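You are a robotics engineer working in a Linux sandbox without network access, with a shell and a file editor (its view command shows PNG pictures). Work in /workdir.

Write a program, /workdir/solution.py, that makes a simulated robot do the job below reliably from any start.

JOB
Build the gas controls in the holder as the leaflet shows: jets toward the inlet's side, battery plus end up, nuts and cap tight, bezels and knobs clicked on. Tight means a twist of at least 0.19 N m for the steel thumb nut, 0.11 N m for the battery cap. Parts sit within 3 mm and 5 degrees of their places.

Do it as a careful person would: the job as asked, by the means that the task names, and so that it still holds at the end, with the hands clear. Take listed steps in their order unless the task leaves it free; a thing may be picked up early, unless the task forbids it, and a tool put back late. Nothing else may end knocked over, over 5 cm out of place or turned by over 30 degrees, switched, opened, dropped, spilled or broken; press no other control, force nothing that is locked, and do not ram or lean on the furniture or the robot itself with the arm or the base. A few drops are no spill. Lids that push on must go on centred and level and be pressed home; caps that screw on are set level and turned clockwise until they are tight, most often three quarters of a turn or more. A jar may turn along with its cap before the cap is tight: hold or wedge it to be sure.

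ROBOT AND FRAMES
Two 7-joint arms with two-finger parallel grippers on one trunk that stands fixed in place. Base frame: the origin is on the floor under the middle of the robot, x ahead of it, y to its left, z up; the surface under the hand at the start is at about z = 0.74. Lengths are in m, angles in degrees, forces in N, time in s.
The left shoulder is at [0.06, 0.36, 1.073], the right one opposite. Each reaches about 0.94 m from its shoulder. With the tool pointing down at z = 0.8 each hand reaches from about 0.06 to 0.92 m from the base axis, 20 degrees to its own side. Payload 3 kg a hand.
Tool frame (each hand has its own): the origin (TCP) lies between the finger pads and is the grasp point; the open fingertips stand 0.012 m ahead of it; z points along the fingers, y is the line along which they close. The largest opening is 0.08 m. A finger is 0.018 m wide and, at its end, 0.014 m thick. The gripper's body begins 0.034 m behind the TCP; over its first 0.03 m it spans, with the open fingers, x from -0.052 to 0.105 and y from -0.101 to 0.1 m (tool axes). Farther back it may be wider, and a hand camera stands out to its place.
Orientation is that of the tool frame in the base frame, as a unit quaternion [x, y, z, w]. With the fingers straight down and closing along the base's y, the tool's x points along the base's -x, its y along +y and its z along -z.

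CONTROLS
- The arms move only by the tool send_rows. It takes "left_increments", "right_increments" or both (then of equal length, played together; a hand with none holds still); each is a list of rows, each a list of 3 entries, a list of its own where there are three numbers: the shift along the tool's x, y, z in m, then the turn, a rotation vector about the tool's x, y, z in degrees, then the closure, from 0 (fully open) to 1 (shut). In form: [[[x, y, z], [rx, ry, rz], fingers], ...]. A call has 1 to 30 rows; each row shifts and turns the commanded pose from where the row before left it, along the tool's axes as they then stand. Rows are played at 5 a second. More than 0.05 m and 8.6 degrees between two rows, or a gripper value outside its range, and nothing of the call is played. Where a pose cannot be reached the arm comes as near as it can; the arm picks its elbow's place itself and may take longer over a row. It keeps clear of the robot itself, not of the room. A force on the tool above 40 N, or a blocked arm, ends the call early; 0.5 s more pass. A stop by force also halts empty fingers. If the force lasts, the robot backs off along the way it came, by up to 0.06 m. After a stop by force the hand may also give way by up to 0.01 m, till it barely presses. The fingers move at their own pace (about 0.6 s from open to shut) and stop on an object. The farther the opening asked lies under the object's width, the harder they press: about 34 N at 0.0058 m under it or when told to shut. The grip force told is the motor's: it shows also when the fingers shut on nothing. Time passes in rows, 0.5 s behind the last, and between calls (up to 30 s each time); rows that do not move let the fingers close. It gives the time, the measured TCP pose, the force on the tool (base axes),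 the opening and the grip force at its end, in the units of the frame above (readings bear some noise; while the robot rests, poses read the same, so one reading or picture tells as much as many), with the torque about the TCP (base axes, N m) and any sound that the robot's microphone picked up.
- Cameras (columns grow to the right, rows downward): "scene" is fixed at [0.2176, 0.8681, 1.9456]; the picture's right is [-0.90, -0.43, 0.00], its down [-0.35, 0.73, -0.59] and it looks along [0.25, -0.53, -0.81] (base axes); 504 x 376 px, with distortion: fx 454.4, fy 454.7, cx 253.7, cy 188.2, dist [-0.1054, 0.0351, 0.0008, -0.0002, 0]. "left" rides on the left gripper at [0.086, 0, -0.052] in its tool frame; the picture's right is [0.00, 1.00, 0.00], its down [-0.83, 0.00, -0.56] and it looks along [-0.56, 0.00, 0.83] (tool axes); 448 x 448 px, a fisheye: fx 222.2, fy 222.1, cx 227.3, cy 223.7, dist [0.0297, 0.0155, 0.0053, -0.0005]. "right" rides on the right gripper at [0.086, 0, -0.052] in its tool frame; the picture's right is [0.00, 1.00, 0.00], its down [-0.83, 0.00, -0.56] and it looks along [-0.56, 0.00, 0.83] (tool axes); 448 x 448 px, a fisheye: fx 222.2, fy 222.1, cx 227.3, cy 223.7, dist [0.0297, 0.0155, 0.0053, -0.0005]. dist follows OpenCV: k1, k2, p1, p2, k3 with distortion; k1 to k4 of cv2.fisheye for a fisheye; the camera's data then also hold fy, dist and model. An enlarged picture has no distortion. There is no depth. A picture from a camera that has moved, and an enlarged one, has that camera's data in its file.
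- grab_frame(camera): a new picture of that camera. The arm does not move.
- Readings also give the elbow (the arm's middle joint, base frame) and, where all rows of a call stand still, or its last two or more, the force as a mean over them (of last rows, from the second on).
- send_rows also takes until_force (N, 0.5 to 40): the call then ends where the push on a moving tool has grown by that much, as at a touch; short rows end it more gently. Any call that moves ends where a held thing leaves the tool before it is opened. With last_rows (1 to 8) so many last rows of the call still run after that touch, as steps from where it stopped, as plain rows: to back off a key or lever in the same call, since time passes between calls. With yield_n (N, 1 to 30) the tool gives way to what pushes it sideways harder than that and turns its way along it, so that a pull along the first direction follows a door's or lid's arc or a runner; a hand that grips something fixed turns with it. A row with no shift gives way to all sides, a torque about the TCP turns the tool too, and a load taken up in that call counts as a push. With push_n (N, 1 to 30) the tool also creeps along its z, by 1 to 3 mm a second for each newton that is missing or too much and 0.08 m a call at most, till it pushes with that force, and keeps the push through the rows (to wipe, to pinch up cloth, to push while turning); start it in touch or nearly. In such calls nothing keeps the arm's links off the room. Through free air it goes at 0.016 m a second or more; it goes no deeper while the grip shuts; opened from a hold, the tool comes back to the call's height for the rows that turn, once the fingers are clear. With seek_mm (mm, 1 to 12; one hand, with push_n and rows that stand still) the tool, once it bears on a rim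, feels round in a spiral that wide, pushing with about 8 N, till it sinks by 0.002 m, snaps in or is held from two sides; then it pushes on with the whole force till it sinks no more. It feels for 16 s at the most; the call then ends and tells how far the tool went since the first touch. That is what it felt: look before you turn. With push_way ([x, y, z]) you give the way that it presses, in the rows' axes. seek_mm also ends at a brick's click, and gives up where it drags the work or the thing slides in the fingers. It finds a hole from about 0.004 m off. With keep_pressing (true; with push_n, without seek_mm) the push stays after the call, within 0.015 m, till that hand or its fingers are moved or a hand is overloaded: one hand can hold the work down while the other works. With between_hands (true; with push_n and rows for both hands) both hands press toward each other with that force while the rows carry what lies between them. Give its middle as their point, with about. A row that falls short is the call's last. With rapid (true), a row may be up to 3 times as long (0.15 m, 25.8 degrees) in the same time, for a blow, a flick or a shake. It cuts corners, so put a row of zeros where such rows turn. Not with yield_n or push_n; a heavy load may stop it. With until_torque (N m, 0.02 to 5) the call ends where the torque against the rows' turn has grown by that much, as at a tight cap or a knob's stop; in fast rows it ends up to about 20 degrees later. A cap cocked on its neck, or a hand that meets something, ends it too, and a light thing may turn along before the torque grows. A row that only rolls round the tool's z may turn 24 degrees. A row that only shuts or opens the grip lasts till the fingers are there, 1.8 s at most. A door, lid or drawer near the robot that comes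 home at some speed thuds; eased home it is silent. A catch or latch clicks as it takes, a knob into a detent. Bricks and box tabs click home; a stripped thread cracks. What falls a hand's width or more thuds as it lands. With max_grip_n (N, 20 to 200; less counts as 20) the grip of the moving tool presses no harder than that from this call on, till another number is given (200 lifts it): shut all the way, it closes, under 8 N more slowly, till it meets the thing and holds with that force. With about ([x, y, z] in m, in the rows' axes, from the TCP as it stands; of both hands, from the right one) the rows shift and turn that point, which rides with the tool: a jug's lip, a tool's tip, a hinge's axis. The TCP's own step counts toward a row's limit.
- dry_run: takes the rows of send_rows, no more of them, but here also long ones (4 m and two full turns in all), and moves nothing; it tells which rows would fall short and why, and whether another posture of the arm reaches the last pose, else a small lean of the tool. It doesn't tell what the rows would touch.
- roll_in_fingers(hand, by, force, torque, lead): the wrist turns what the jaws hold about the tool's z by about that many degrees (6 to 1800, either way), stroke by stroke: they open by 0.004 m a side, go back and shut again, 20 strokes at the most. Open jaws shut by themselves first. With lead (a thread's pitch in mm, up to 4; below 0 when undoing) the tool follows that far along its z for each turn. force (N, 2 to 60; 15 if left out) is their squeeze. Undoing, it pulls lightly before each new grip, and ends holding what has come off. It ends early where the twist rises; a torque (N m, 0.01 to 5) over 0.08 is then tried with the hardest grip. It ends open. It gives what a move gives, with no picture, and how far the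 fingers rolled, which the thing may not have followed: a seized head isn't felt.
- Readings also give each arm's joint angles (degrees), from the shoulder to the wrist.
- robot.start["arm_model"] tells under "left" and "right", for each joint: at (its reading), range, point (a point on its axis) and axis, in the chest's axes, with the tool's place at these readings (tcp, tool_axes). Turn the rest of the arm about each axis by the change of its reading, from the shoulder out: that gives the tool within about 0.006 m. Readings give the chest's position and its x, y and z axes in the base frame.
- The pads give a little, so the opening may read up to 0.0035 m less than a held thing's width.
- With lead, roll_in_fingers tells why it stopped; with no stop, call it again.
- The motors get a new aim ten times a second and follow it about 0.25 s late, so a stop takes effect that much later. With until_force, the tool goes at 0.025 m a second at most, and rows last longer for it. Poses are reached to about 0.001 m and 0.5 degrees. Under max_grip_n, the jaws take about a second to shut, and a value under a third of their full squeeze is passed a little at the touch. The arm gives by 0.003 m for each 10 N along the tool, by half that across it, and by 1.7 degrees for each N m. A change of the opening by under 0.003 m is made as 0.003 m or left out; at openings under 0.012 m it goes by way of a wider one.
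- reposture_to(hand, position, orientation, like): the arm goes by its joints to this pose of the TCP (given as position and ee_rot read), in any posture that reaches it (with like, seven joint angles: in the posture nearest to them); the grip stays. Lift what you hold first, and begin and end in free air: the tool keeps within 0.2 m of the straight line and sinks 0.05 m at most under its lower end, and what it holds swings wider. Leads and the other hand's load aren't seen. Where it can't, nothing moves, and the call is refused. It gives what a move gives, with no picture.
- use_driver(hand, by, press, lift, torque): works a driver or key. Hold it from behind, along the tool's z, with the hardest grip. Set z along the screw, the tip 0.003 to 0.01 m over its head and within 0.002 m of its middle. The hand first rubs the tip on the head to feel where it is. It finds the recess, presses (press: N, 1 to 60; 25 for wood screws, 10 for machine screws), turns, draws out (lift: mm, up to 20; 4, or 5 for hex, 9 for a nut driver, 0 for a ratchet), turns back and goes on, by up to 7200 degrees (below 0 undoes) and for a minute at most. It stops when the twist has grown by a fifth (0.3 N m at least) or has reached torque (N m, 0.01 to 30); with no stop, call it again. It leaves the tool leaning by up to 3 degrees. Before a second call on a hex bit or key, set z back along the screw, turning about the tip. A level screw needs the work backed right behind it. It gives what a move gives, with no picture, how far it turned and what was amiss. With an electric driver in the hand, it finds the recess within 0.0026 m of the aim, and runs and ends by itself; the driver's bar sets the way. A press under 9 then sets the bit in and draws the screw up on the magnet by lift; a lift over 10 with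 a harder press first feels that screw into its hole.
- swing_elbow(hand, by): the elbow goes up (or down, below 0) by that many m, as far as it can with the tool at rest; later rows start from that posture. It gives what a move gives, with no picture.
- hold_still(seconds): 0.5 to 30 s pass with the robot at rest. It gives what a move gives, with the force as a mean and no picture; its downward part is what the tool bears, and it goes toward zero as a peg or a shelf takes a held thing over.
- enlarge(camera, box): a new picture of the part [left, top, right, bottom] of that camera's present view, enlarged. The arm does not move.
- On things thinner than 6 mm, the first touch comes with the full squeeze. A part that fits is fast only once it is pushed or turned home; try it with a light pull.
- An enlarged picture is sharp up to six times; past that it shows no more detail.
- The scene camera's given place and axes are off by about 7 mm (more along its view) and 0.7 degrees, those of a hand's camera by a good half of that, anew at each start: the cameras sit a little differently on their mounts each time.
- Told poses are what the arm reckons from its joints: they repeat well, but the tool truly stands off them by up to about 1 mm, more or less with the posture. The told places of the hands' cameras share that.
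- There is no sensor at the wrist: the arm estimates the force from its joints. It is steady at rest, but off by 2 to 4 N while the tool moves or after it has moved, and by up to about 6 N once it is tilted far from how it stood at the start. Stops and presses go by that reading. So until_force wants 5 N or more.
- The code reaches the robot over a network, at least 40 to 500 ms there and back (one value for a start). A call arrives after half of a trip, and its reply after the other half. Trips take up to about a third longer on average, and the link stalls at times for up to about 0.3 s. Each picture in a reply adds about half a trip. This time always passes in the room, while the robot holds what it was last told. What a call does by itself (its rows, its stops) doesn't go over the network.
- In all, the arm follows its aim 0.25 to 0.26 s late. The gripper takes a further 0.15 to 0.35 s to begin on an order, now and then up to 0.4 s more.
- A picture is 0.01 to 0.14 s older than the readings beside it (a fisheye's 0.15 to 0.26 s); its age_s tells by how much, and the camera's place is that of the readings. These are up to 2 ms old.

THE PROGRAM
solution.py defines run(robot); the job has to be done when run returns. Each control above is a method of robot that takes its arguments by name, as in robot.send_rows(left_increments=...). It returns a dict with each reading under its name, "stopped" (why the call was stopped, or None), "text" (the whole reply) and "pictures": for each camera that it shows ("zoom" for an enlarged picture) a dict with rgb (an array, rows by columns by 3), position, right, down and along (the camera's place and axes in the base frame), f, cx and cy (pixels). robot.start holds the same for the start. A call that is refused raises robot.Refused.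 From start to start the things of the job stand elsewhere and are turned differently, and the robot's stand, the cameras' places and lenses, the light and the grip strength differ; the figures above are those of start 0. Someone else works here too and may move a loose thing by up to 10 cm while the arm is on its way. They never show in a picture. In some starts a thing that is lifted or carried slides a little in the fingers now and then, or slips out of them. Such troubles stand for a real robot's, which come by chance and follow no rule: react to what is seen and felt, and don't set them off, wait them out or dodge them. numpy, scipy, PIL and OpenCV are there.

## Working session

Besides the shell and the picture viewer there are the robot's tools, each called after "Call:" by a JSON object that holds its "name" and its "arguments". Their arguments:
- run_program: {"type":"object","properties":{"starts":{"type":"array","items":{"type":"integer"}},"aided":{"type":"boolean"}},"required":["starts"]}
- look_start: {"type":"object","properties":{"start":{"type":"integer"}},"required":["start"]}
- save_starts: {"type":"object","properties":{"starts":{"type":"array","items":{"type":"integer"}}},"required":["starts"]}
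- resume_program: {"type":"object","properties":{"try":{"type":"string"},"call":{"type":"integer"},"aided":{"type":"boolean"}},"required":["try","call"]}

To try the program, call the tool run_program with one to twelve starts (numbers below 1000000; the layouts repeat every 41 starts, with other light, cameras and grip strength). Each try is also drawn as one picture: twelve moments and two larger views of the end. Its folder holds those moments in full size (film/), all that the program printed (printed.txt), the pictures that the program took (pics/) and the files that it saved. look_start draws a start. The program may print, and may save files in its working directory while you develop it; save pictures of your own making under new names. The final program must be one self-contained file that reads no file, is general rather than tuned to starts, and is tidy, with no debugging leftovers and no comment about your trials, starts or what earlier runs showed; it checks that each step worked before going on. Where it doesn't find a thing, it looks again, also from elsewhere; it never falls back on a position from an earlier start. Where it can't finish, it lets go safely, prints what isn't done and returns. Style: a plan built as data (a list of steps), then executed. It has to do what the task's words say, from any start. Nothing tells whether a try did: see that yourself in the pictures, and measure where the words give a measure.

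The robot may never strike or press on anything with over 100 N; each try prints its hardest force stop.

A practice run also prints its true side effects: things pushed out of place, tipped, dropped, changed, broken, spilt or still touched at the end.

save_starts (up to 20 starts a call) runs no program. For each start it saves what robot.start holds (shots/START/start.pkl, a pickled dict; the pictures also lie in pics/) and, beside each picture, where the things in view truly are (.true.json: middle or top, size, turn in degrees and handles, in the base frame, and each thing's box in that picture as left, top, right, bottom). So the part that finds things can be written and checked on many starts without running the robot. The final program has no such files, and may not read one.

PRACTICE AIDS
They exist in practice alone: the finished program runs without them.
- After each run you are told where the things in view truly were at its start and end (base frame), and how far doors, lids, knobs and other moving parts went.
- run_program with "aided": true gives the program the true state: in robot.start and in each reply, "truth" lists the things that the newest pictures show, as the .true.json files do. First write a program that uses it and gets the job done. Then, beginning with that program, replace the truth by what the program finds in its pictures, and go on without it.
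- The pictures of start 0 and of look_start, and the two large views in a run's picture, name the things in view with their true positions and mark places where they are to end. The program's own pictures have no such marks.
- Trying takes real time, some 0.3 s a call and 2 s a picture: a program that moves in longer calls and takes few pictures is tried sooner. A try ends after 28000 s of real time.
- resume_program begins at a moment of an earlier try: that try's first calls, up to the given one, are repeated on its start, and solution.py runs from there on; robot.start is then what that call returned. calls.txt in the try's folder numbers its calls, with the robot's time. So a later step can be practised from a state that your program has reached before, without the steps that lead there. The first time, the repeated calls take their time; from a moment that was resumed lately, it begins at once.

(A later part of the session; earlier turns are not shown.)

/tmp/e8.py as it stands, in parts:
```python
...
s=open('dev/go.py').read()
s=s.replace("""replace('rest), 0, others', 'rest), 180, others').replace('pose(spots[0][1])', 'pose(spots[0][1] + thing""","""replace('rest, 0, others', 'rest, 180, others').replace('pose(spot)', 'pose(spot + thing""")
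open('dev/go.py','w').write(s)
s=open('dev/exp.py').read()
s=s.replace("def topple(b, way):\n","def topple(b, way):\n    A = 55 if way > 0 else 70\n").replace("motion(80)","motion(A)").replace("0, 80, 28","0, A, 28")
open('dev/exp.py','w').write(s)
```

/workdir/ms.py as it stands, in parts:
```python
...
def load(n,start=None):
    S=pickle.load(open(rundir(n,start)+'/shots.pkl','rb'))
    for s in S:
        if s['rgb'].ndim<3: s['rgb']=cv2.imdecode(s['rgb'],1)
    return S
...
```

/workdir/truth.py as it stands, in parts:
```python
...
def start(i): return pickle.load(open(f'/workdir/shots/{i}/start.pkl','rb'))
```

```bash
cd /workdir && cat src/80_build.py
```

```text
# ---------------------------------------------------------------- building

@dataclass(frozen=True)
class Thread:
    """The twist to tighten with (N m), the lead to follow (mm), and about how far it turns till tight (degrees)."""
    torque: float
    lead: float
    turn: float


@dataclass(frozen=True)
class Step:
    """A part goes to a place (mm) on an earlier one.

    Heights are in mm above that place: the part may first meet something at entry, is in once it is under slack,
    and the hand needs room down to let_go. marks are the points to look at when aiming. A part that isn't keyed goes in
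    with the tool turned by one of the spins.
    """
    name: str
    kind: Kind
    on: str
    place: tuple
    entry: float
    marks: tuple = ((0, 0, 0),)
    slack: float = 4.0
    let_go: float = 0.0
    thread: Thread = None
    clicks: bool = False
    spins: tuple = (0, 180)
    slants: tuple = (0,)


class Builder(Handler):
    """Carries out steps."""

    def __init__(self, robot):
        super().__init__(robot)
        self.built, self.step = {}, PLAN[0]

    def target(self, step):
        return self.built.get(step.on, self.holder).at @ pose(np.array(step.place) * MM)

    def spares(self, kind):
        return [thing for thing in self.things if thing.loose and thing.kind is kind]

    def carry_out(self, step):
        """Work at a step till it is done, its part is not found, or the tries are used up. Tells whether it is done."""
        self.step = step
        for _ in range(TRIES):
            try:
                self.empty_hands()
                if not self.spares(step.kind):
                    self.search([step.kind])
                if not self.spares(step.kind):
                    print(f"{step.name}: no {step.kind.name} was found")
                    return False
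                self.advance(step)
            except Trouble as trouble:
                print(f"{step.name}: {trouble}")
            if step.name in self.built:
                return True
            trace("mark", self)
        return False

    def advance(self, step):
        """Fit the step's part, or else make one move that brings that nearer."""
        spares, target = self.spares(step.kind), self.target(step)
        for thing in spares:
            if self.sits(step, thing):
                return self.finish(step, thing) if thing.seen else self.lose(thing)
        if step.kind is MANIFOLD and spares[0].tilt > 45 and self.roll_upright(spares[0]):
            return
        if step.kind in (MANIFOLD, STRIP) and any(self.relocate(thing) for thing in self.shut_in_later(step)):
            return

        def fittings(thing, things):
            return filter(None, (plan_fitting(arm, thing, step, target, things) for arm in self.arms))

        best = min((transfer for thing in spares for transfer in fittings(thing, self.others(thing))),
                   key=lambda transfer: transfer.cost, default=None)
        for thing in self.others(best and best.hold.thing):
            if thing.loose and lies_under(thing, Thing(step.kind, target)) and self.relocate(thing):
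                return
        if best:
            return self.fit_in(step, best)
        spares.sort(key=lambda thing: thing.tilt)
        for thing in spares:
            for transfer in fittings(thing, self.fixed()):
                if any(self.relocate(other) for other in crowders(transfer, self.others(thing))):
                    return
        if step.kind is STRIP and spares[0].at[0, 3] > 0.76 and self.pull_nearer(spares[0]):
            return
        if not any(self.relocate(thing, lambda moved: any(fittings(moved, self.others(thing)))) for thing in spares):
            for thing in spares:
                self.lose(thing)
            raise Trouble(f"no way to take a {step.kind.name} was found")

    def shut_in_later(self, step):
        """The small parts near the holder that the work from this step on would leave no room to take."""
        future, in_the_way = {"holder": self.holder, **self.built}, {}
        for later in PLAN[PLAN.index(step):]:
            in_the_way[later.kind] = self.fixed() + list(future.values())
            future[later.name] = Thing(later.kind, future[later.on].at @ pose(np.array(later.place) * MM))
        for thing in [thing for kind in SMALL_PARTS for thing in self.spares(kind) if kind in in_the_way]:
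            if HOLDER.shape.depth(apply(inverse(self.holder.at), thing.corners)).min() < 0.08:
                if not can_set(self.arms, thing, None if thing.tilt > 60 else 0, in_the_way[thing.kind]):
                    yield thing

    def aim_at(self, arm, step, tool):
        """Measure, with the hand that is to work there, the part that carries the step's part."""
        base, views = self.built.get(step.on, self.holder), []
        for mark in step.marks:
            point = apply(self.target(step), np.array(mark) * MM)
            stops = (islice(vantages(arm, point, 0.19, self.things), 2) if mark[0]
                     else viewpoints(arm, tool, point, self.things))
            views += self.views_from(arm, stops, point, 0.03)
        free, others = (0, 1, 2, 5) if len(step.marks) > 1 else SHIFTS, self.others(base)
        level, _ = refit(base.shape, base.at, views, (0, 1), others, widest=5)
        at, support = max(refit(base.shape, base.at, views, free, others),
                          fit(base.shape, level, views, WIDTHS[-4:], free, others), key=lambda found: found[1])
        trace("aim", step, base, at, support, views, self)
        if support < 0.25:
            self.scan(point * (1, 1, 0) + TABLE * UP, 0.12)
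            raise Trouble(f"its place on the {base.kind.name} is not seen")
        base.at = at

    def fit_in(self, step, transfer):
        arm, hold, thing = transfer.arm, transfer.hold, transfer.hold.thing
        trace("fit", step, transfer)
        spin = inverse(self.target(step)) @ transfer.tool @ inverse(hold.tool)
        if not lies_under(thing, Thing(step.kind, self.target(step))):
            with arm.working_at(transfer.tool):
                self.aim_at(arm, step, shift(0, 0, min(step.entry, 15) * MM) @ transfer.tool)
        self.take(arm, hold)
        seat = self.target(step) @ spin
        arm.sounds = ""
        with arm.working_at(transfer.tool):
            if not any(self.insert(arm, step, seat) for _ in range(2)):
                raise Blocked("it does not go in")
        if step.thread:
            self.screw(arm, step.thread, seat)
            self.count_in(step, thing)
        thing.at = seat
        self.let_go(arm, hold.width + 0.01)
        if step.clicks and self.press_home(arm, thing):
            self.count_in(step, thing)
        elif not step.thread and not self.measure(arm, thing, seat @ hold.tool, leaving=True):
            self.lose(thing)

    def sits(self, step, thing):
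        """Whether a part that needs no screwing lies in its place, if not yet clicked home."""
        seat = Thing(thing.kind, self.target(step))
        off = thing.middle - seat.middle
        off[2] -= np.clip(off[2], 0, step.slack * MM * step.clicks)
        turned = angle_apart(thing.at, seat.at) if thing.kind.keyed else thing.tilt
        return not step.thread and np.linalg.norm(off) < 3 * MM and turned < 6

    def finish(self, step, thing):
        """Count a part that sits in its place as built in, once it is pressed home if it clicks."""
        seat = Thing(thing.kind, self.target(step))
        trace("placed", step, seat.at, thing)
        thing.at = pose(thing.middle - seat.middle) @ seat.at
        if step.clicks:
            arm = self.nearest_arm(thing.middle)
            overs = [pose(thing.middle + 0.06 * UP) @ turn("z", yaw) @ DOWN for yaw in (0, 90, -90)]
            others = self.others(thing)
            self.travel(arm, min(overs, key=lambda tool: hand_cost(arm, shift(0, 0, -0.035) @ tool, 0.015, others)))
            self.press_home(arm, thing)
        self.count_in(step, thing)

    def count_in(self, step, thing):
        thing.loose = False
        self.built[step.name] = thing

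    def lose(self, thing):
        """A part that is lost near its place may have fallen into it, so look there first."""
        step, others = self.step, self.others(thing)
        seat = Thing(step.kind, self.target(step))
        if thing.kind is step.kind and np.linalg.norm((thing.middle - seat.middle)[:2]) < 0.03:
            arm = self.nearest_arm(seat.middle)
            arm.opening = OPEN
            stops = islice(vantages(arm, seat.middle, 0.17, self.things), 2)
            views = self.views_from(arm, stops, seat.middle, min(seat.shape.radius + 0.015, 0.13))
            fits = [refit(seat.shape, shift(0, 0, height * MM) @ seat.at, views, blockers=others, widest=5)[0]
                    for height in {0, min(step.slack, 6), min(step.entry, 12)}]
            matches = [judge(step.kind, at, views, others, WIDTHS[-2:]) for at in fits]
            match = max(matches, key=lambda m: m.support + m.likeness)
            trace("measure", thing, match, views)
            if match.support + match.likeness > 1.25:
                thing.at, thing.seen = match.thing.at, True
                return
        super().lose(thing)

    def insert(self, arm, step, seat):
        """Lower the held part into its place, feeling for the hole if it stops on the rim. Tells whether it went in."""
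        hold = arm.held

        def height():
            return (hold.carried(arm.measured).at[2, 3] - seat[2, 3]) / MM

        hovers = [shift(0, 0, (step.entry + above) * MM) @ seat @ hold.tool for above in range(26, 60, 4)]
        hover = next((tool for tool in hovers if room_along(arm, [tool], self.others(hold.thing)) > 0.01), hovers[-1])
        self.travel(arm, hover)
        self.look_at_load(arm)
        arm.home_in(shift(0, 0, (step.entry + 1.5) * MM) @ seat @ hold.tool, -UP)
        trace("say", arm, "entry", seat @ hold.tool)
        arm.press((height() + 5) * MM, 7)
        trace("say", arm, "press", seat @ hold.tool)
        felt = height() > step.slack and hold.fits(arm.gap) and arm.seek()
        trace("say", arm, f"seek {felt}", seat @ hold.tool) if "since" in arm.reply["text"] else None
        aside = np.linalg.norm((hold.carried(arm.measured).at - seat)[:2, 3])
        if height() < step.slack + 1.5 * felt and aside < 6 * MM and hold.fits(arm.gap):
            return True
        arm.move(pose(UP * (hover - arm.aim)[2, 3]) @ arm.aim, step=4 * MM)
        return False

    def screw(self, arm, thread, seat):
        """Turn the held part till it is tight, also under a new grip. If it misses the thread, take it off again."""
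        start, turned, tight = arm.aim, 0.0, 0
        grips = [pose((*start[:2, 3], seat[2, 3] + 14.5 * MM), start[:3, :3]) @ turn("z", by) for by in (0, 180)]
        grip = max(grips, key=arm.kinematics.room_to_screw)
        while tight < 2 and turned < 2 * thread.turn:
            arm.command("roll_in_fingers", by=900, force=60, torque=thread.torque, lead=thread.lead)
            trace("say", arm, "roll", seat, 80)
            tight = tight + 1 if "torque asked for" in (arm.reply["stopped"] or "") else 0
            turned += max(arm.reply.get("fingers rolled", 0.0), 50.0)
            if arm.gap < arm.held.width:
                break
            arm.opening = arm.held.width + 0.009
            arm.move(shift(0, 0, max(thread.turn - turned, 0) / 360 * thread.lead * MM) @ grip)
        if tight == 2 and turned > 0.7 * thread.turn:
            return
        for _ in range(4):
            arm.command("roll_in_fingers", by=-1440, force=30, lead=-thread.lead)
            trace("say", arm, "undo", None, 80)
            if arm.reply["stopped"]:
                break
        arm.set_opening(0.0)
        arm.follow([shift(0, 0, height) @ arm.aim for height in np.arange(0.004, 0.03, 0.004)])
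        arm.move(shift(0, 0, 0.03) @ start)
        raise Trouble("it does not screw on")

    def press_home(self, arm, thing):
        """Press on a part with the fingertips, harder each time, till it snaps. Tells whether it did."""
        top = apply(thing.at, (0, 0, thing.shape.high[2]))
        tool = upright(pose(top + 0.012 * UP, arm.aim[:3, :3]))
        arm.set_opening(0.015)
        arm.home_in(shift(0, 0, 0.007) @ tool, -UP)
        for force in (20, 28, 35):
            if "snap" not in arm.sounds:
                arm.press(0.022, force, MM)
                trace("say", arm, f"p{force}", tool)
        arm.move(shift(0, 0, 0.035) @ tool, step=0.012)
        return "snap" in arm.sounds


TRIES = 20
SLANTS = (-20, -10, 0, 10, 20)
ENDS = ((-160, 0, 15), (160, 0, 15))
PLAN = [
    Step("manifold", MANIFOLD, "holder", (0, 0, 27.4), entry=16, marks=ENDS, slants=SLANTS),
    *[Step(f"valve {n}", VALVE, "manifold", (x, 0, 20), entry=14) for n, x in enumerate(PORTS, 1)],
    *[Step(f"spacer {n}", SPACER, "manifold", (x, 0, 20), entry=48, marks=((0, 0, 30),), spins=(0, 90, 180, 270))
      for n, x in enumerate(STUDS, 1)],
    Step("strip", STRIP, "manifold", (0, 0, 37.9), entry=12.5, marks=ENDS, slants=SLANTS),
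    *[Step(f"nut {n}", NUT, "manifold", (x, 0, 58.5), entry=10, marks=((0, 0, 5),), slack=8.3,
           thread=Thread(0.26, 1.0, 2160)) for n, x in enumerate(STUDS, 1)],
    Step("battery", BATTERY, "strip", (TUBE, 0, 5.2), entry=40, marks=((0, 0, 32),), slack=16, let_go=12),
    Step("cap", CAP, "strip", (TUBE, 0, 37.2), entry=9, slack=5.5, thread=Thread(0.2, 1.5, 700)),
    *[Step(f"bezel {n}", BEZEL, "strip", (x, 0, 16.1), entry=5, marks=((0, 0, 5),), slack=2.8, let_go=2, clicks=True)
      for n, x in enumerate(PORTS, 1)],
    *[Step(f"knob {n}", KNOB, f"valve {n}", (0, 0, 49.5), entry=13.5, marks=((0, 0, 6),), slack=6, let_go=1.5,
           clicks=True) for n in (1, 2, 3)],
]


def run(robot):
    builder = Builder(robot)
    try:
        if any(builder.survey() for _ in range(3)):
            for step in PLAN:
                if not builder.carry_out(step):
                    break
    except Exception as error:
        print(f"Stopped by {error!r}")
    builder.withdraw()
    undone = [step.name for step in PLAN if step.name not in builder.built]
    print("Not done: " + ", ".join(undone) if undone else "The gas controls are built.")
```

```bash
cd /workdir && cat src/20_models.py; cat dev/t36.py dev/t40c.py dev/tk2.py; cat mkgo
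```

```text
# ---------------------------------------------------------------- the parts, each standing as it is built in
# x runs along the holder away from the inlet's end, y points to the inlet's side.

STUDS = (-160, 160)
PORTS = (-105, -25, 55)
TUBE = 114
SEAT = 166


def holder_shape():
    shape = Shape("wood", 1.5, 6).box((-205, 205), (-35, 35), (0, 12), False)
    shape.line((205, 35, 12), (205, -35, 12), (-205, -35, 12), (-205, 35, 12), (205, 35, 12))
    shape.box((-162, -115), (23, 33), (11, 12), False).paint("blue")
    for end in (-1, 1):
        shape.box((end * 148.2, end * 184), (-18, 18), (12, 27.4))
        wall = [(172.6, 27.4), (184, 27.4), (184, 42.5), (175.6, 42.5), (172.6, 38)]
        shape.prism([(end * x, z) for x, z in wall], 1, -18, 18)
        for side in (-1, 1):
            wall = [(10.4, 27.4), (18, 27.4), (18, 42.5), (13.4, 42.5), (10.4, 38)]
            shape.prism([(side * y, z) for y, z in wall], 0, end * 148.2, end * 172.6)
            shape.ring(3.5, 13.4, shift(end * 195, side * 24))
    return shape.done()


def board_shape(length, width, pegs=()):
    x, y = length / 2, width / 2
    shape = Shape("wood", 3, 12).box((-x, x), (-y, y), (0, 14), False)
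    shape.line((x, y, 14), (x, -y, 14), (-x, -y, 14), (-x, y, 14), (x, y, 14))
    for peg in pegs:
        shape.lathe([(2.5, 14), (2.5, 28)], shift(*peg), rings=())
    return shape.done()


def leaflet_shape():
    shape = Shape("white", 3, 20).prism([(0, 0), (135, 265), (270, 0)], 0, -210, 210, False)
    return shape.line((-210, 45, 88), (-210, 0, 0), (210, 0, 0), (210, 45, 88)).done()


def manifold_shape():
    shape = Shape("dark", 1.5, 4).box((-172, 172), (-10, 10), (0, 20)).paint("steel")
    for x in STUDS:
        shape.lathe([(3, 20), (3, 55.5), (2.9, 67), (2, 68)], shift(x), rings=(0, 1, 3))
    for x in PORTS:
        shape.ring(4.4, 20, shift(x))
    inlet = shift(-136, 0, 10) @ turn("x", -90)
    shape.paint("brass").lathe([(7.6, 10), (7.6, 18)], inlet)
    return shape.lathe([(5.7, 18), (5.7, 32.5), (4.2, 34)], inlet, rings=(0, 2)).done()


def strip_shape():
    shape = Shape("steel", 1.5, 5).box((-178, 178), (-29, 29), (18.6, 20.6), False)
    shape.line((178, 29, 20.6), (178, -29, 20.6), (-178, -29, 20.6), (-178, 29, 20.6), (178, 29, 20.6))
    for y in (-29, 29):
        shape.box((-178, 178), (y, y * 27 / 29), (0, 18.6), False)
        shape.line((178, y, 20.6), (178, y, 0), (-178, y, 0), (-178, y, 20.6))
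    for x, radius in [(x, 3.8) for x in STUDS] + [(x, 13) for x in PORTS]:
        shape.ring(radius, 20.6, shift(x))
    return shape.paint("black").lathe([(11, 20.6), (11, 44.6)], shift(TUBE)).ring(7.5, 44.6, shift(TUBE)).done()


def valve_shape():
    shape = Shape("brass").box((-11.7, 11.7), (-14.3, 14.3), (0.4, 19.6))
    for side in (-1, 1):
        cheek = [(10.45, 0), (14.6, 0), (14.6, -14), (12.4, -14), (10.45, -11.4)]
        shape.prism([(side * y, z) for y, z in cheek], 0, -12, 12)
    jet = shift(0, 0, 9) @ turn("x", -90)
    shape.lathe([(3.85, 14.6), (3.85, 30.7)], jet).lathe([(4.5, 30.7), (4.5, 36.5), (2.8, 38.5)], jet, rings=(0, 2))
    shape.lathe([(2.9, -10), (3.9, -9), (3.9, 0)], rings=(0, 2))
    round_side = [(4 * np.cos(a), 4 * np.sin(a)) for a in np.radians(np.linspace(-128.7, 128.7, 13))]
    shape.prism(round_side, 2, 27.7, 62.5, False).flanks([(4, 28), (4, 62)], arc=128)
    shape.ring(3, 63, arc=(-120, 120)).line((-1.5, -2.6, 63), (-1.5, 2.6, 63))
    shape.line((-2.5, -3.1, 28), (-2.5, -3.1, 62), (-2.5, 3.1, 62), (-2.5, 3.1, 28))
    return shape.paint("steel").lathe([(9.4, 20), (9.4, 27.7)]).done()


def spacer_shape():
    shape = Shape("white").lathe([(7, 0), (7.45, 0.45), (7.45, 35.55), (7, 36)])
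    return shape.ring(4.5, 36).ring(4.5, 0).done()


def nut_shape():
    shape = Shape("steel").lathe([(11.2, 4), (12.1, 4.6), (12.1, 14.15), (11.6, 15)], rings=(1, 2, 3))
    return shape.lathe([(7.6, 0), (7.6, 4)]).ring(3.3, 15).ring(3.8, 0).done()


def battery_shape():
    shape = Shape("teal").lathe([(6.6, 0), (7.1, 1.5), (7.1, 37)], rings=(1, 2))
    shape.paint("copper").lathe([(7.1, 37), (7.1, 47.5)], rings=())
    shape.paint("steel").lathe([(7.1, 47.5), (7.1, 48.3)], rings=(1,))
    return shape.lathe([(2.6, 48.3), (2.6, 50.2)], rings=(1,)).done()


def cap_shape():
    shape = Shape("black").lathe([(14.8, 0.2), (14.8, 22.15), (13.3, 23.65)], rings=(0, 1)).ring(11.5, 0.2)
    return shape.paint("red").lathe([(9, 23.65), (9, 24.65), (7.5, 26)], rings=(0, 1)).done()


def bezel_shape():
    shape = Shape("black").lathe([(23.95, 5.1), (24.2, 8.5), (21.4, 14)])
    return shape.lathe([(12.7, 0), (12.7, 5.1)], rings=(0,)).ring(8.9, 14).ring(8.9, 0).done()


def with_pointer(shape):
    """The knob's rib and the white line on its top."""
    shape.box((-18.8, -17), (-1.1, 1.1), (7, 23.6), False)
    shape.line((-18.8, 1.1, 7), (-18.8, 1.1, 23.6), (-18.8, -1.1, 23.6), (-18.8, -1.1, 7))
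    return shape.box((-14.7, -3), (-1.45, 1.45), (26.8, 27.5))


def knob_shape():
    shape = Shape("steel").lathe([(19, 0), (20.1, 1.6), (20.1, 4.3), (18.3, 6)], rings=(1, 2)).ring(5.2, 0)
    with_pointer(shape.lathe([(18.3, 6), (17.5, 22.9), (15.9, 25.5)], rings=(1,)))
    return shape.paint("black").lathe([(15.9, 25.6), (15, 26.6)]).done()


POINTER = with_pointer(Shape("steel")).done()


@dataclass(frozen=True)
class Grip:
    """The jaws close on the point (x, z in mm), across the part's y axis turned by one of the turns (None: by any).

    An endwise grip closes along the part's axis. It only serves to move a part that lies on its side.
    """
    x: float
    z: float
    width: float
    turns: tuple = None
    cost: float = 0.0
    endwise: bool = False


@dataclass(frozen=True, eq=False)
class Kind:
    """A keyed kind has to be turned the right way. Let go up to askew degrees off upright, it comes to stand."""
    name: str
    shape: Shape
    count: int = 1
    grips: tuple = ()
    keyed: bool = True
    askew: float = 0.0


ACROSS, ALONG = (0, 180), (90, 270)
HOLDER = Kind("holder", holder_shape())
PEG_BOARD = Kind("board with pegs", board_shape(200, 190, [(x, 57) for x in (-75, -25, 25, 75)]))
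PLAIN_BOARD = Kind("plain board", board_shape(230, 210))
LEAFLET = Kind("leaflet", leaflet_shape())
MANIFOLD = Kind("manifold", manifold_shape(), 1,
                tuple(Grip(x, 11, 20, ACROSS, abs(x) / 20) for x in range(-60, 61, 15)))
BY_A_STUD = Kind("manifold", MANIFOLD.shape, 1, tuple(Grip(x, z, 6, ALONG) for x in STUDS for z in (42, 54)))
STRIP = Kind("strip", strip_shape(), 1, (Grip(0, 11, 58, ACROSS), Grip(TUBE, 34, 22, ALONG, 3),
                                         Grip(TUBE, 34, 22, (75, 105, 255, 285), 4)))
VALVE = Kind("valve", valve_shape(), 3, (Grip(0.75, 42, 6.5, ALONG), Grip(0, 42, 8, ACROSS, 1),
                                         Grip(0.75, 52, 6.5, ALONG, 2), Grip(0, 52, 8, ACROSS, 3),
                                         Grip(0, -5, 29.2, ACROSS, 9), Grip(0, 10, 23.4, ALONG, 9)), askew=12)
SPACER = Kind("spacer", spacer_shape(), 2, (Grip(0, 25, 15), Grip(0, 31, 15, cost=1),
                                            Grip(0, 18, 15, cost=2), Grip(0, 6, 15, cost=3),
                                            Grip(0, 18, 36, cost=3, endwise=True)), keyed=False, askew=11)
NUT = Kind("nut", nut_shape(), 2, (Grip(0, 9.5, 24.5), Grip(0, 7.5, 15, cost=3, endwise=True)), keyed=False, askew=24)
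BATTERY = Kind("battery", battery_shape(), 1, (Grip(0, 42, 14.2), Grip(0, 25, 14.2, cost=4),
                                               Grip(0, 25.2, 50.4, cost=4, endwise=True)), keyed=False, askew=7)
CAP = Kind("cap", cap_shape(), 1, (Grip(0, 12, 30),), keyed=False, askew=24)
BEZEL = Kind("bezel", bezel_shape(), 3, (Grip(0, 8.5, 48.6),), keyed=False, askew=30)
KNOB = Kind("knob", knob_shape(), 3, (Grip(0, 15, 36.6), Grip(0, 6, 40.2, cost=4),
                                      Grip(0, 13.3, 26.6, cost=3, endwise=True)), askew=27)
SMALL_PARTS = (VALVE, SPACER, NUT, BATTERY, CAP, BEZEL, KNOB)


@dataclass(eq=False)
class Thing:
    """A thing on the bench. One that isn't seen has been let go, and its pose is only what is expected."""
    kind: Kind
    at: np.ndarray
    loose: bool = True
    seen: bool = True

    @property
    def shape(self):
        return self.kind.shape

    @property
    def middle(self):
        return apply(self.at, self.shape.middle)

    @property
    def corners(self):
        return apply(self.at, self.shape.corners)

    @property
    def skin(self):
        return apply(self.at, self.shape.skin)

    @property
    def tilt(self):
        return angle_between(self.at[:3, 2], UP)


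# ---------------------------------------------------------------- the gripper, in the tool's frame

FINGER = Shape("black", grain=3).box((-9, 9), (0, 14.5), (-9, 12), False).prism(
    [(8, -9), (16, -9), (27, -26), (27, -37), (8, -37)], 0, -10.5, 10.5, False).done()
PALM = Shape("white", grain=7).prism(
    [(-22, -32), (22, -32), (27, -42), (34, -100), (-34, -100), (-27, -42)], 1, -105, 105, False).done()
WRIST = Shape("black", grain=6).box((-54, -26), (-17, 17), (-87, -41), False)
WRIST.box((66, 109), (-17, 17), (-87, -42), False)
WRIST.lathe([(48, -100), (85, -125), (85, -150)], rings=()).done()


def gripper(at, opening):
    """The pieces of a gripper that its camera sees, as (shape, pose) pairs."""
    return [(PALM, at)] + [(FINGER, at @ turn("z", side) @ shift(0, opening / 2)) for side in (0, 180)]
sys_path=__import__('sys').path.insert(0,'/workdir/dev')
from pic import *
run='041_start36'; cal=calib(run,pose((0.689,0.087,TABLE))@turn('z',-90)); H=Thing(HOLDER,cal['holder'],False)
S=Thing(STRIP,pose((0.882,0.074,TABLE))@turn('z',-89))
def show(ns,at,blk,gap=0.034):
    views=[pview(run,n,'left',cal,gap) for n in ns]; ims=[]
    a,s=refit(MANIFOLD.shape,at,views,EVERY_WAY,blk,widest=5); print(ns,'refit',a[:3,3],heading(a[:3,0]),s)
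    for name,st,stg in (('own',a,WIDTHS[-1:]),('flip',next(look_alikes(Thing(MANIFOLD,a))),np.add((0.9,0.4,0),0.25))):
        b,sup=fit(MANIFOLD.shape,st,views,stg,EVERY_WAY,blk,every=2); L=1.5*sum(len(v.outline(MANIFOLD.shape,b,1,blk)[0]) for v in views)
        m=Match(Thing(MANIFOLD,b),sup,likeness(MANIFOLD.shape,b,views,blk),L); print('  ',name,b[:3,3],'sup %.2f like %.2f len %.0f score %.2f'%(sup,m.likeness,L,m.score))
        ims+=[overlay(v,[(MANIFOLD.shape,b)],1) for v in views]
    return np.hstack(ims)
A=pose((0.803,0.109,TABLE))@turn('z',90); B=pose((0.689,0.134,TABLE+0.0284))@turn('z',90)
rows=[show((203,206),A,[H,S]),show((231,233),A,[H,S]),show((244,246),A,[H,S]),show((280,282),B,[H,S]),show((292,294),B,[H,S])]
cv2.imwrite('v/a.png',np.vstack(rows))
wide=[pview(run,n,'left' if i<4 else 'right',cal) for i,n in enumerate([n for n in numbers(run) if picture(run,n)['f']<700][1:])][:10]
print([(v.n,round(v.f)) for v in wide])
from dv import *
class R: start=pickle.load(open('/workdir/shots/40/start.pkl','rb')); Refused=RuntimeError
arm=Arm(R,'right'); K=arm.kinematics; print(K.shoulder)
p=np.array([0.927,-0.129,0.785]); az=heading(p-K.shoulder); print(az)
for flip in (0,180):
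  print('twist',flip)
  for lean in range(10,95,5):
    row=''
    for d in range(-45,46,15):
        T=pose(p)@turn('z',az+d)@turn('y',-lean)@turn('z',flip)@DOWN
        q,ok=K.solve([T,T@shift(0,0,-BACK_OFF),shift(0,0,0.045)@T]); t=K.forward(q)[0]
        row+=' %s(%4.0f q3 %3.0f q5 %3.0f)'%(''.join('XO'[int(o)] for o in ok),distance(t[0],T)*1000,np.degrees(q[0,3]),np.degrees(q[0,5]))
    print(lean,row)
from dv import *
D=pickle.load(open('dev/meet.pkl','rb'))
def seg(p,a,b):
    d=b-a; s=np.clip((p-a)@d/(d@d),0,1); return np.linalg.norm(p-a-s[:,None]*d,axis=1)
rows=[]
for run,n,h,short,t,p,po,q in D:
    sh=po[0]; col=(sh*(1,1,0)+0.74*UP,sh); pts=np.array([p[3],p[5],p[6],apply(t,(0,0,-0.1)),apply(t,CAMERA[:3,3])])
    rows.append((short,run,n,h,seg(pts,*col),seg(pts,sh,po[3]),t[:3,3],p[5],q))
for r in rows:
    if r[0]>=0: print(r[1],r[2],r[3][0],r[0],'col',r[4].round(3),'upper',r[5].round(3),r[6].round(2),'wrist',r[7].round(2),'q2 %.0f'%r[8][2])
ok=sorted([r for r in rows if r[0]<0],key=lambda r:r[4][1:3].min())
print(len(ok))
for r in ok[:25]: print('ok',r[1],r[2],r[3][0],'col',r[4].round(3),'upper',r[5].round(3),r[6].round(2),'q2 %.0f'%r[8][2])
v=np.array([r[4][1:3].min() for r in ok]); print([(x,int((v<x).sum())) for x in (0.2,0.22,0.24,0.26,0.28,0.3,0.32)])
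#!/bin/bash
# [DROP=p SEED=n] mkgo [RESUME tuple] [UPTO] [MORE]
cd /workdir; echo -e "\nRESUME = ${1:-None}; UPTO = ${2:-99}; MORE = ${3:-0}; DROP = ${DROP:-0}; SEED = ${SEED:-0}" > dev/_cfg.py; ./build dev/rec.py dev/trace.py dev/_cfg.py dev/exp.py dev/go.py
```

```bash
cd /workdir && ./py dev/tk2.py | cut -c1-190 | awk 'NR<=45'; cat dev/t40b.py; python3 -c "
import pickle;s=pickle.load(open('shots/40/start.pkl','rb'));print(s['arm_model']['right'])"; cat dev/pic.py
```

```text
035_start45/ 369 l 0.019 col [0.616 0.264 0.272 0.272 0.368] upper [0.598 0.263 0.303 0.303 0.384] [ 0.29 -0.11  0.87] wrist [ 0.21 -0.14  1.07] q2 53
035_start51/ 899 l 0.016 col [0.51  0.228 0.269 0.269 0.344] upper [0.503 0.221 0.308 0.308 0.362] [ 0.33 -0.18  0.86] wrist [ 0.26 -0.26  1.06] q2 37
035_start60/ 285 r 0.009 col [0.511 0.244 0.281 0.281 0.367] upper [0.51  0.244 0.311 0.311 0.384] [0.36 0.19 0.87] wrist [0.25 0.21 1.06] q2 -3
035_start60/ 286 r 0.022 col [0.511 0.244 0.281 0.281 0.366] upper [0.51  0.244 0.311 0.311 0.383] [0.36 0.19 0.87] wrist [0.25 0.21 1.06] q2 -3
035_start60/ 298 r 0.007 col [0.528 0.25  0.273 0.273 0.361] upper [0.528 0.246 0.3   0.3   0.38 ] [0.37 0.25 0.86] wrist [0.28 0.25 1.07] q2 40
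035_start60/ 351 r 0.026 col [0.517 0.259 0.282 0.282 0.38 ] upper [0.517 0.26  0.304 0.304 0.394] [0.32 0.14 0.88] wrist [0.18 0.13 1.05] q2 115
035_start60/ 353 r 0.032 col [0.501 0.253 0.277 0.277 0.375] upper [0.501 0.256 0.309 0.309 0.396] [0.32 0.15 0.85] wrist [0.18 0.14 1.03] q2 118
035_start60/ 354 r 0.01 col [0.501 0.252 0.276 0.276 0.374] upper [0.501 0.256 0.308 0.308 0.395] [0.32 0.15 0.85] wrist [0.18 0.14 1.03] q2 118
035_start60/ 357 r 0.022 col [0.537 0.271 0.281 0.281 0.378] upper [0.537 0.271 0.302 0.302 0.392] [0.32 0.15 0.88] wrist [0.2  0.13 1.07] q2 132
035_start60/ 359 r 0.031 col [0.518 0.264 0.275 0.275 0.373] upper [0.518 0.266 0.307 0.307 0.394] [0.32 0.16 0.86] wrist [0.2  0.14 1.05] q2 135
035_start60/ 360 r 0.007 col [0.519 0.264 0.275 0.275 0.372] upper [0.519 0.265 0.306 0.306 0.393] [0.32 0.16 0.86] wrist [0.2  0.14 1.05] q2 135
035_start65/ 316 r 0.006 col [0.606 0.268 0.276 0.276 0.367] upper [0.595 0.268 0.31  0.31  0.384] [0.31 0.12 0.86] wrist [0.2  0.13 1.06] q2 44
035_start65/ 453 l 0.031 col [0.632 0.287 0.254 0.254 0.351] upper [0.623 0.286 0.277 0.277 0.371] [ 0.29 -0.18  0.87] wrist [ 0.24 -0.14  1.09] q2 56
035_start65/ 455 l 0.032 col [0.632 0.287 0.254 0.254 0.351] upper [0.623 0.286 0.277 0.277 0.37 ] [ 0.29 -0.18  0.87] wrist [ 0.24 -0.14  1.09] q2 56
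036_start93/ 491 l 0.018 col [0.464 0.192 0.248 0.248 0.337] upper [0.463 0.195 0.286 0.286 0.354] [ 0.37 -0.26  0.87] wrist [ 0.22 -0.26  1.04] q2 -6
036_start93/ 497 l 0.007 col [0.415 0.164 0.225 0.225 0.312] upper [0.415 0.211 0.333 0.333 0.372] [ 0.35 -0.27  0.77] wrist [ 0.2  -0.28  0.94] q2 -6
036_start93/ 498 l 0.01 col [0.415 0.164 0.225 0.225 0.312] upper [0.415 0.211 0.333 0.333 0.372] [ 0.35 -0.27  0.77] wrist [ 0.2  -0.28  0.94] q2 -6
036_start93/ 499 l 0.014 col [0.44  0.162 0.226 0.226 0.312] upper [0.44  0.173 0.282 0.282 0.337] [ 0.35 -0.27  0.85] wrist [ 0.2  -0.28  1.01] q2 -6
036_start93/ 707 r 0.021 col [0.469 0.238 0.242 0.242 0.285] upper [0.469 0.234 0.297 0.297 0.318] [0.29 0.21 0.83] wrist [0.29 0.31 1.04] q2 69
036_start96/ 689 l 0.021 col [0.587 0.246 0.268 0.268 0.357] upper [0.575 0.243 0.298 0.298 0.371] [ 0.29 -0.12  0.87] wrist [ 0.22 -0.18  1.08] q2 47
036_start96/ 691 l 0.031 col [0.588 0.246 0.269 0.269 0.357] upper [0.576 0.244 0.298 0.298 0.372] [ 0.29 -0.12  0.87] wrist [ 0.22 -0.18  1.08] q2 47
036_start98/ 290 r 0.01 col [0.52  0.262 0.258 0.258 0.352] upper [0.517 0.265 0.294 0.294 0.373] [0.33 0.18 0.86] wrist [0.2  0.14 1.04] q2 140
036_start98/ 292 r 0.029 col [0.52  0.263 0.258 0.258 0.352] upper [0.517 0.265 0.294 0.294 0.372] [0.32 0.18 0.86] wrist [0.2  0.14 1.04] q2 140
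036_start98/ 295 r 0.015 col [0.558 0.283 0.259 0.259 0.35 ] upper [0.556 0.284 0.289 0.289 0.368] [0.28 0.14 0.87] wrist [0.16 0.09 1.05] q2 125
036_start98/ 297 r 0.03 col [0.558 0.284 0.259 0.259 0.35 ] upper [0.557 0.285 0.289 0.289 0.368] [0.28 0.14 0.87] wrist [0.16 0.09 1.05] q2 125
037_start101 229 r 0.014 col [0.508 0.209 0.249 0.249 0.336] upper [0.504 0.209 0.287 0.287 0.356] [0.34 0.21 0.86] wrist [0.23 0.24 1.05] q2 20
037_start103 258 r 0.036 col [0.624 0.279 0.26  0.26  0.353] upper [0.611 0.279 0.292 0.292 0.372] [0.31 0.17 0.86] wrist [0.22 0.13 1.06] q2 55
040_start92/ 387 r 0.023 col [0.553 0.266 0.277 0.277 0.371] upper [0.552 0.268 0.31  0.31  0.388] [0.28 0.09 0.86] wrist [0.15 0.11 1.05] q2 129
040_start92/ 390 r 0.021 col [0.521 0.241 0.255 0.255 0.349] upper [0.521 0.247 0.306 0.306 0.377] [0.27 0.11 0.83] wrist [0.14 0.13 1.02] q2 133
040_start92/ 391 r 0.036 col [0.523 0.243 0.257 0.257 0.351] upper [0.522 0.248 0.306 0.306 0.378] [0.27 0.11 0.84] wrist [0.15 0.13 1.02] q2 133
040_start92/ 795 l 0.01 col [0.429 0.175 0.257 0.257 0.336] upper [0.429 0.181 0.298 0.298 0.356] [ 0.32 -0.17  0.86] wrist [ 0.2  -0.25  1.03] q2 124
040_start92/ 797 l 0.027 col [0.42  0.173 0.254 0.254 0.333] upper [0.42  0.189 0.312 0.312 0.364] [ 0.32 -0.18  0.83] wrist [ 0.2  -0.25  1.  ] q2 126
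040_start92/ 798 l 0.037 col [0.428 0.171 0.254 0.254 0.334] upper [0.428 0.178 0.297 0.297 0.354] [ 0.32 -0.18  0.86] wrist [ 0.19 -0.25  1.02] q2 123
040_start92/ 799 l 0.037 col [0.428 0.171 0.254 0.254 0.334] upper [0.428 0.178 0.297 0.297 0.354] [ 0.32 -0.18  0.86] wrist [ 0.19 -0.25  1.02] q2 123
040_start94/ 492 r 0.033 col [0.612 0.269 0.278 0.278 0.371] upper [0.596 0.264 0.297 0.297 0.381] [0.31 0.13 0.89] wrist [0.22 0.15 1.1 ] q2 44
040_start94/ 494 r 0.014 col [0.567 0.239 0.255 0.255 0.346] upper [0.554 0.239 0.295 0.295 0.37 ] [0.31 0.16 0.85] wrist [0.22 0.18 1.05] q2 40
040_start94/ 495 r 0.018 col [0.567 0.239 0.254 0.254 0.346] upper [0.554 0.239 0.296 0.296 0.37 ] [0.31 0.16 0.85] wrist [0.22 0.18 1.05] q2 40
040_start94/ 496 r 0.039 col [0.567 0.239 0.254 0.254 0.346] upper [0.554 0.239 0.296 0.296 0.37 ] [0.31 0.16 0.85] wrist [0.22 0.18 1.05] q2 40
040_start94/ 497 r 0.018 col [0.567 0.239 0.254 0.254 0.346] upper [0.554 0.239 0.296 0.296 0.37 ] [0.31 0.16 0.85] wrist [0.22 0.18 1.05] q2 40
13769
ok 036_start93/ 492 l col [0.425 0.167 0.229 0.229 0.316] upper [0.425 0.198 0.315 0.315 0.361] [ 0.35 -0.27  0.8 ] q2 -6
ok 036_start93/ 496 l col [0.416 0.167 0.229 0.229 0.315] upper [0.416 0.215 0.336 0.336 0.376] [ 0.35 -0.27  0.77] q2 -6
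ok 036_start93/ 495 l col [0.416 0.167 0.229 0.229 0.315] upper [0.416 0.216 0.337 0.337 0.376] [ 0.35 -0.27  0.77] q2 -6
ok 036_start93/ 494 l col [0.419 0.168 0.23  0.23  0.317] upper [0.419 0.209 0.329 0.329 0.371] [ 0.35 -0.27  0.78] q2 -6
ok 037_start101 230 r col [0.456 0.17  0.218 0.218 0.306] upper [0.456 0.193 0.306 0.306 0.355] [0.32 0.23 0.79] q2 18
sys_path=__import__('sys').path.insert(0,'/workdir/dev')
from pic import *
import time
class R: start=pickle.load(open('/workdir/shots/40/start.pkl','rb')); Refused=RuntimeError
b=Builder(R); b.things=[Thing(KINDS[k],at,l) for k,at,l in pickle.load(open('dev/things40.pkl','rb')) if k not in('strip','manifold')]; b.holder=b.things[0]
run='041_start40'; cal=calib(run,None)
ns=numbers(run)[-12:]; print([(n,round(picture(run,n)['f'])) for n in ns])
bat=Thing(BATTERY,pose((0.927,-0.129,TABLE)))
for th in (bat,Thing(BATTERY,pose((0.927,-0.129,TABLE+0.0503))@turn('x',180))):
    print('tilt',th.tilt)
    for arm in b.arms:
        for tilt in (0,90,None):
            tr=settings(arm,th,tilt); c=[(pick_cost(arm,t.hold,b.things),t) for t in tr[:600]]; ok=[x for x in c if x[0]<np.inf]
            print(arm.hand,tilt,len(tr),len(ok),sorted(round(x[0],1) for x in ok)[:5])
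    t=time.time(); print(plan_setting_down(b.arms,th,0 if th.tilt<90 else 90,b.holder.at,b.things,lambda m:True) is not None,time.time()-t)
{'at': [13.86, -11.61, 6.47, 128.41, 1.46, 63.12, 19.58], 'range': [[-164.0, 164.0], [-99.0, 99.0], [-164.0, 164.0], [6.0, 174.0], [-164.0, 164.0], [-33.0, 179.0], [-209.0, 119.0]], 'point': [[0.06, -0.36, 0.0], [0.06, -0.36, 0.0], [-0.0017, -0.3752, 0.3095], [0.074, -0.347, 0.326], [0.4312, -0.2179, 0.226], [0.4312, -0.2179, 0.226], [0.5142, -0.1885, 0.119]], 'axis': [[0.0, 0.0, 1.0], [-0.2395, 0.9709, 0.0], [-0.1953, -0.0482, 0.9796], [-0.3452, 0.9382, -0.0227], [0.8406, 0.2984, -0.452], [-0.3345, 0.9424, 0.0001], [0.0001, 0.0001, -1.0]], 'slides': [False, False, False, False, False, False, False], 'tcp': [0.5142, -0.1885, 0.019], 'tool_axes': [[-1.0, 0.0007, -0.0001], [0.0007, 1.0, 0.0001], [0.0001, 0.0001, -1.0]]}
from dv import *
import json
def picture(run,n):
    b=f'/workdir/runs/{run}/pics/{n:03d}_zoom'; p=json.load(open(b+'.json')); p['rgb']=cv2.imread(b+'.png')[:,:,::-1].copy(); return p
def numbers(run): return sorted(int(os.path.basename(f).split('_')[0]) for f in glob.glob(f'/workdir/runs/{run}/pics/*_zoom.png'))
def calib(run,guess):
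    """holder pose, mounts, greys"""
    f=f'/workdir/dev/cal_{run}.pkl'
    if os.path.exists(f): return pickle.load(open(f,'rb'))
    ns=numbers(run); ps=[picture(run,n) for n in ns[:26]]
    close=[p for p in ps if p['f']>700]; wide=[p for p in ps[1:] if p['f']<700]
    out={}; at=guess
    for hand,s in (('left',1),('right',-1)):
        def seat_side(p): v=View(p); return np.sign(v.on_level(np.array([224,224]),0.77)[1]-guess[1,3])
        vs=[View(p) for p in close if seat_side(p)==s][:8]
        for v in vs: v.blockers=gripper(v.tool,0.08)
        m,at,sup=fit_mount(HOLDER.shape,at,vs); print(hand,len(vs),sup,at[:3,3])
        grey=np.median([p['rgb'][::4,::4] for p in wide[:8] if seat_side(p)==s],axis=(0,1,2)); out[hand]=(m,grey)
    out['holder']=at; pickle.dump(out,open(f,'wb')); return out
def pview(run,n,hand,cal,gap=0.08):
    v=View(picture(run,n),*cal[hand]); v.blockers=gripper(v.tool,gap); v.n=n; return v
```

```bash
cd /workdir && ./py dev/t40c.py | cut -c1-190 | head -22; python3 - <<'E'
import json,glob
for s in range(41):
    f=glob.glob(f'/workdir/shots/{s}/pics/*scene*.true.json')
    if not f: continue
    d=json.load(open(f[0]))
    d=d if isinstance(d,list) else d.get('things',d)
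    import math
    far=[]
    for t in d:
        p=t.get('middle') or t.get('top')
        if p and 'leaflet' not in t['name']:
            r=min(math.hypot(p[0]-0.06,p[1]-y) for y in (0.36,-0.36))
            if r>0.84: far.append((t['name'],round(r,3)))
    print(s,far)
E
```

```text
[ 0.06   -0.3601  1.073 ]
14.925247230477394
twist 0
10  XXX( 122 q3  45 q5  67) XXX( 115 q3  47 q5  63) XXX( 101 q3  46 q5  61) XXX(  92 q3  45 q5  60) XXX(  93 q3  45 q5  61) XXX( 123 q3  48 q5  63) XXX( 417 q3  31 q5  85)
15  XXX(  89 q3  45 q5  60) XXX( 152 q3  31 q5  64) XXX( 321 q3  31 q5  68) XXX( 213 q3  31 q5  64) XXX( 372 q3  31 q5  71) XXX( 189 q3  58 q5  56) XXX( 394 q3  31 q5  78)
20  XXX(  91 q3  31 q5  60) XXX( 342 q3  31 q5  67) XXX( 317 q3  31 q5  62) XXX( 329 q3  31 q5  61) XXX( 349 q3  31 q5  63) XXX( 157 q3  59 q5  48) XXX( 383 q3  31 q5  73)
25  XXX( 168 q3  31 q5  61) XXX(  78 q3  56 q5  39) XXX( 186 q3  60 q5  38) XOX( 184 q3  60 q5  37) XXX( 173 q3  60 q5  37) XXX(  35 q3  31 q5  47) XXX( 150 q3  31 q5  59)
30  XXX( 317 q3  31 q5  61) XOX( 208 q3  31 q5  49) XOX(  22 q3  38 q5  34) XOX( 174 q3  31 q5  41) XOX(  18 q3  33 q5  35) XOX( 275 q3  31 q5  52) XXX(  41 q3  31 q5  50)
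35  XXX(  59 q3  31 q5  48) XOX(  30 q3  45 q5  32) XOX( 186 q3  31 q5  38) XOO(   9 q3  36 q5  25) XOX( 152 q3  31 q5  36) XOX( 147 q3  31 q5  42) XXX( 124 q3  60 q5  41)
40  XXX(  47 q3  51 q5  39) XOX( 212 q3  31 q5  41) XOO(  80 q3  31 q5  28) XOO(  44 q3  31 q5  23) XOO( 113 q3  31 q5  29) XOX(  14 q3  33 q5  33) XXX( 222 q3  31 q5  51)
45  XOX( 273 q3  31 q5  51) XOO(  12 q3  31 q5  31) XOO(  32 q3  31 q5  21) OXO(   0 q3  34 q5  13) XOO(  32 q3  31 q5  21) XOO( 129 q3  31 q5  34) XOX( 315 q3  31 q5  52)
50  XOX(  30 q3  40 q5  41) XOO( 122 q3  31 q5  31) XOO(  20 q3  31 q5  16) XXX(   0 q3  35 q5   6) XOO(  20 q3  31 q5  16) XOO(   7 q3  33 q5  28) XOX( 105 q3  60 q5  36)
55  XOX( 291 q3  31 q5  48) XOO(  84 q3  31 q5  29) XOO(  37 q3  31 q5  13) XXX(   3 q3  31 q5   1) XOO(  37 q3  31 q5  13) XOO(  45 q3  31 q5  28) XOX(  26 q3  39 q5  42)
60  XOX( 149 q3  31 q5  45) XOO(  56 q3  31 q5  28) XXO(  61 q3  31 q5  11) XXX(  16 q3  31 q5  -5) XXO(  61 q3  31 q5  11) XOO(  58 q3  31 q5  28) XOX( 149 q3  31 q5  45)
65  XOX(  20 q3  34 q5  44) XXO(  53 q3  31 q5  28) XXO(  79 q3  31 q5  11) XXX( 147 q3  31 q5  -5) XXO(  79 q3  31 q5  11) XOO(  53 q3  31 q5  28) XOX( 150 q3  31 q5  45)
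70  XXX(  25 q3  40 q5  47) XXO(  51 q3  31 q5  30) XXX(  87 q3  31 q5  13) XXX( 209 q3  31 q5  -9) XXX(  84 q3  31 q5  13) XXO(  51 q3  31 q5  30) XOX( 217 q3  31 q5  47)
75  XXX( 247 q3  31 q5  48) XXX(  51 q3  31 q5  32) XXX(  98 q3  31 q5  16) XXX( 287 q3  31 q5 -11) XXX(  97 q3  31 q5  16) XXX(  49 q3  31 q5  32) XOX( 102 q3  59 q5  48)
80  XXX( 243 q3  31 q5  50) XXX(  62 q3  31 q5  36) XXX(  47 q3  31 q5  22) XXX(  41 q3  37 q5 -33) XXX(  48 q3  31 q5  22) XXX(  60 q3  31 q5  36) XOX( 239 q3  31 q5  50)
85  XXX( 297 q3  31 q5  52) XXX(  99 q3  31 q5  39) XXX(  21 q3  31 q5  28) XXX( 222 q3  31 q5 -26) XXX(  22 q3  31 q5  28) XXX(  99 q3  31 q5  39) XOX( 233 q3  31 q5  52)
90  XXX(  43 q3  51 q5  61) XXX(  90 q3  31 q5  43) XXX(   0 q3  32 q5  35) XXX( 304 q3  31 q5 -29) XXX( 400 q3  31 q5 -30) XXX(  90 q3  31 q5  43) XXX(  35 q3  31 q5  59)
twist 180
10  XXX( 122 q3  45 q5  67) XXX( 115 q3  47 q5  63) XXX( 101 q3  46 q5  61) XXX(  92 q3  45 q5  60) XXX(  93 q3  45 q5  61) XXX( 123 q3  48 q5  63) XXX( 417 q3  31 q5  85)
0 []
1 []
2 []
3 []
4 []
5 []
6 []
7 []
8 []
9 []
10 []
11 []
12 []
13 []
14 []
15 []
16 []
17 []
18 []
19 []
20 []
21 []
22 []
23 []
24 []
25 []
26 []
27 []
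28 []
29 []
30 []
31 []
32 []
33 []
34 []
35 []
36 []
37 []
38 []
39 []
40 []
```

```bash
cd /workdir && ls shots/40 shots/40/pics | head -20; f=$(ls shots/40/pics/*scene*.true.json); head -c 900 $f; echo; grep -n -i "battery" runs/041_start40/*.txt | head -8 | cut -c1-250
```

```text
shots/40:
pics
start.pkl

shots/40/pics:
000_left.json
000_left.png
000_left.true.json
000_right.json
000_right.png
000_right.true.json
000_scene.json
000_scene.png
000_scene.true.json
{"time_s": 0.0, "things": [{"name": "gas manifold", "centre": [0.795, -0.027, 0.774], "size": [0.344, 0.044, 0.068], "yaw": -92.0, "tilt": 0, "foot_top_z": [0.74, 0.808], "box": [195, 136, 313, 163]}, {"name": "control strip", "centre": [0.874, -0.013, 0.762], "size": [0.356, 0.058, 0.045], "yaw": -90.0, "tilt": 0, "foot_top_z": [0.74, 0.785], "box": [191, 108, 312, 137]}, {"name": "gas valve", "centre": [0.685, 0.225, 0.766], "size": [0.024, 0.053, 0.077], "yaw": -62.0, "tilt": 90, "foot_top_z": [0.74, 0.793], "box": [155, 164, 171, 191]}, {"name": "gas valve", "centre": [0.693, -0.022, 0.791], "size": [0.024, 0.053, 0.077], "yaw": 8.0, "tilt": 0, "foot_top_z": [0.752, 0.829], "box": [240, 175, 259, 186]}, {"name": "gas valve", "centre": [0.627, 0.406, 0.779], "size": [0.024, 0.053, 0.077], "yaw": -115.0, "tilt": 0, "foot_top_z": [0.74, 0.817], "box": [102, 185, 108, 192]}, {"name": "wh
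runs/041_start40/printed.txt:5:battery: no way to take a battery was found
runs/041_start40/printed.txt:6:battery: no way to take a battery was found
runs/041_start40/printed.txt:7:battery: no way to take a battery was found
runs/041_start40/printed.txt:8:battery: no way to take a battery was found
runs/041_start40/printed.txt:9:battery: no way to take a battery was found
runs/041_start40/printed.txt:10:battery: no way to take a battery was found
runs/041_start40/printed.txt:11:battery: no way to take a battery was found
runs/041_start40/printed.txt:12:battery: no way to take a battery was found
```

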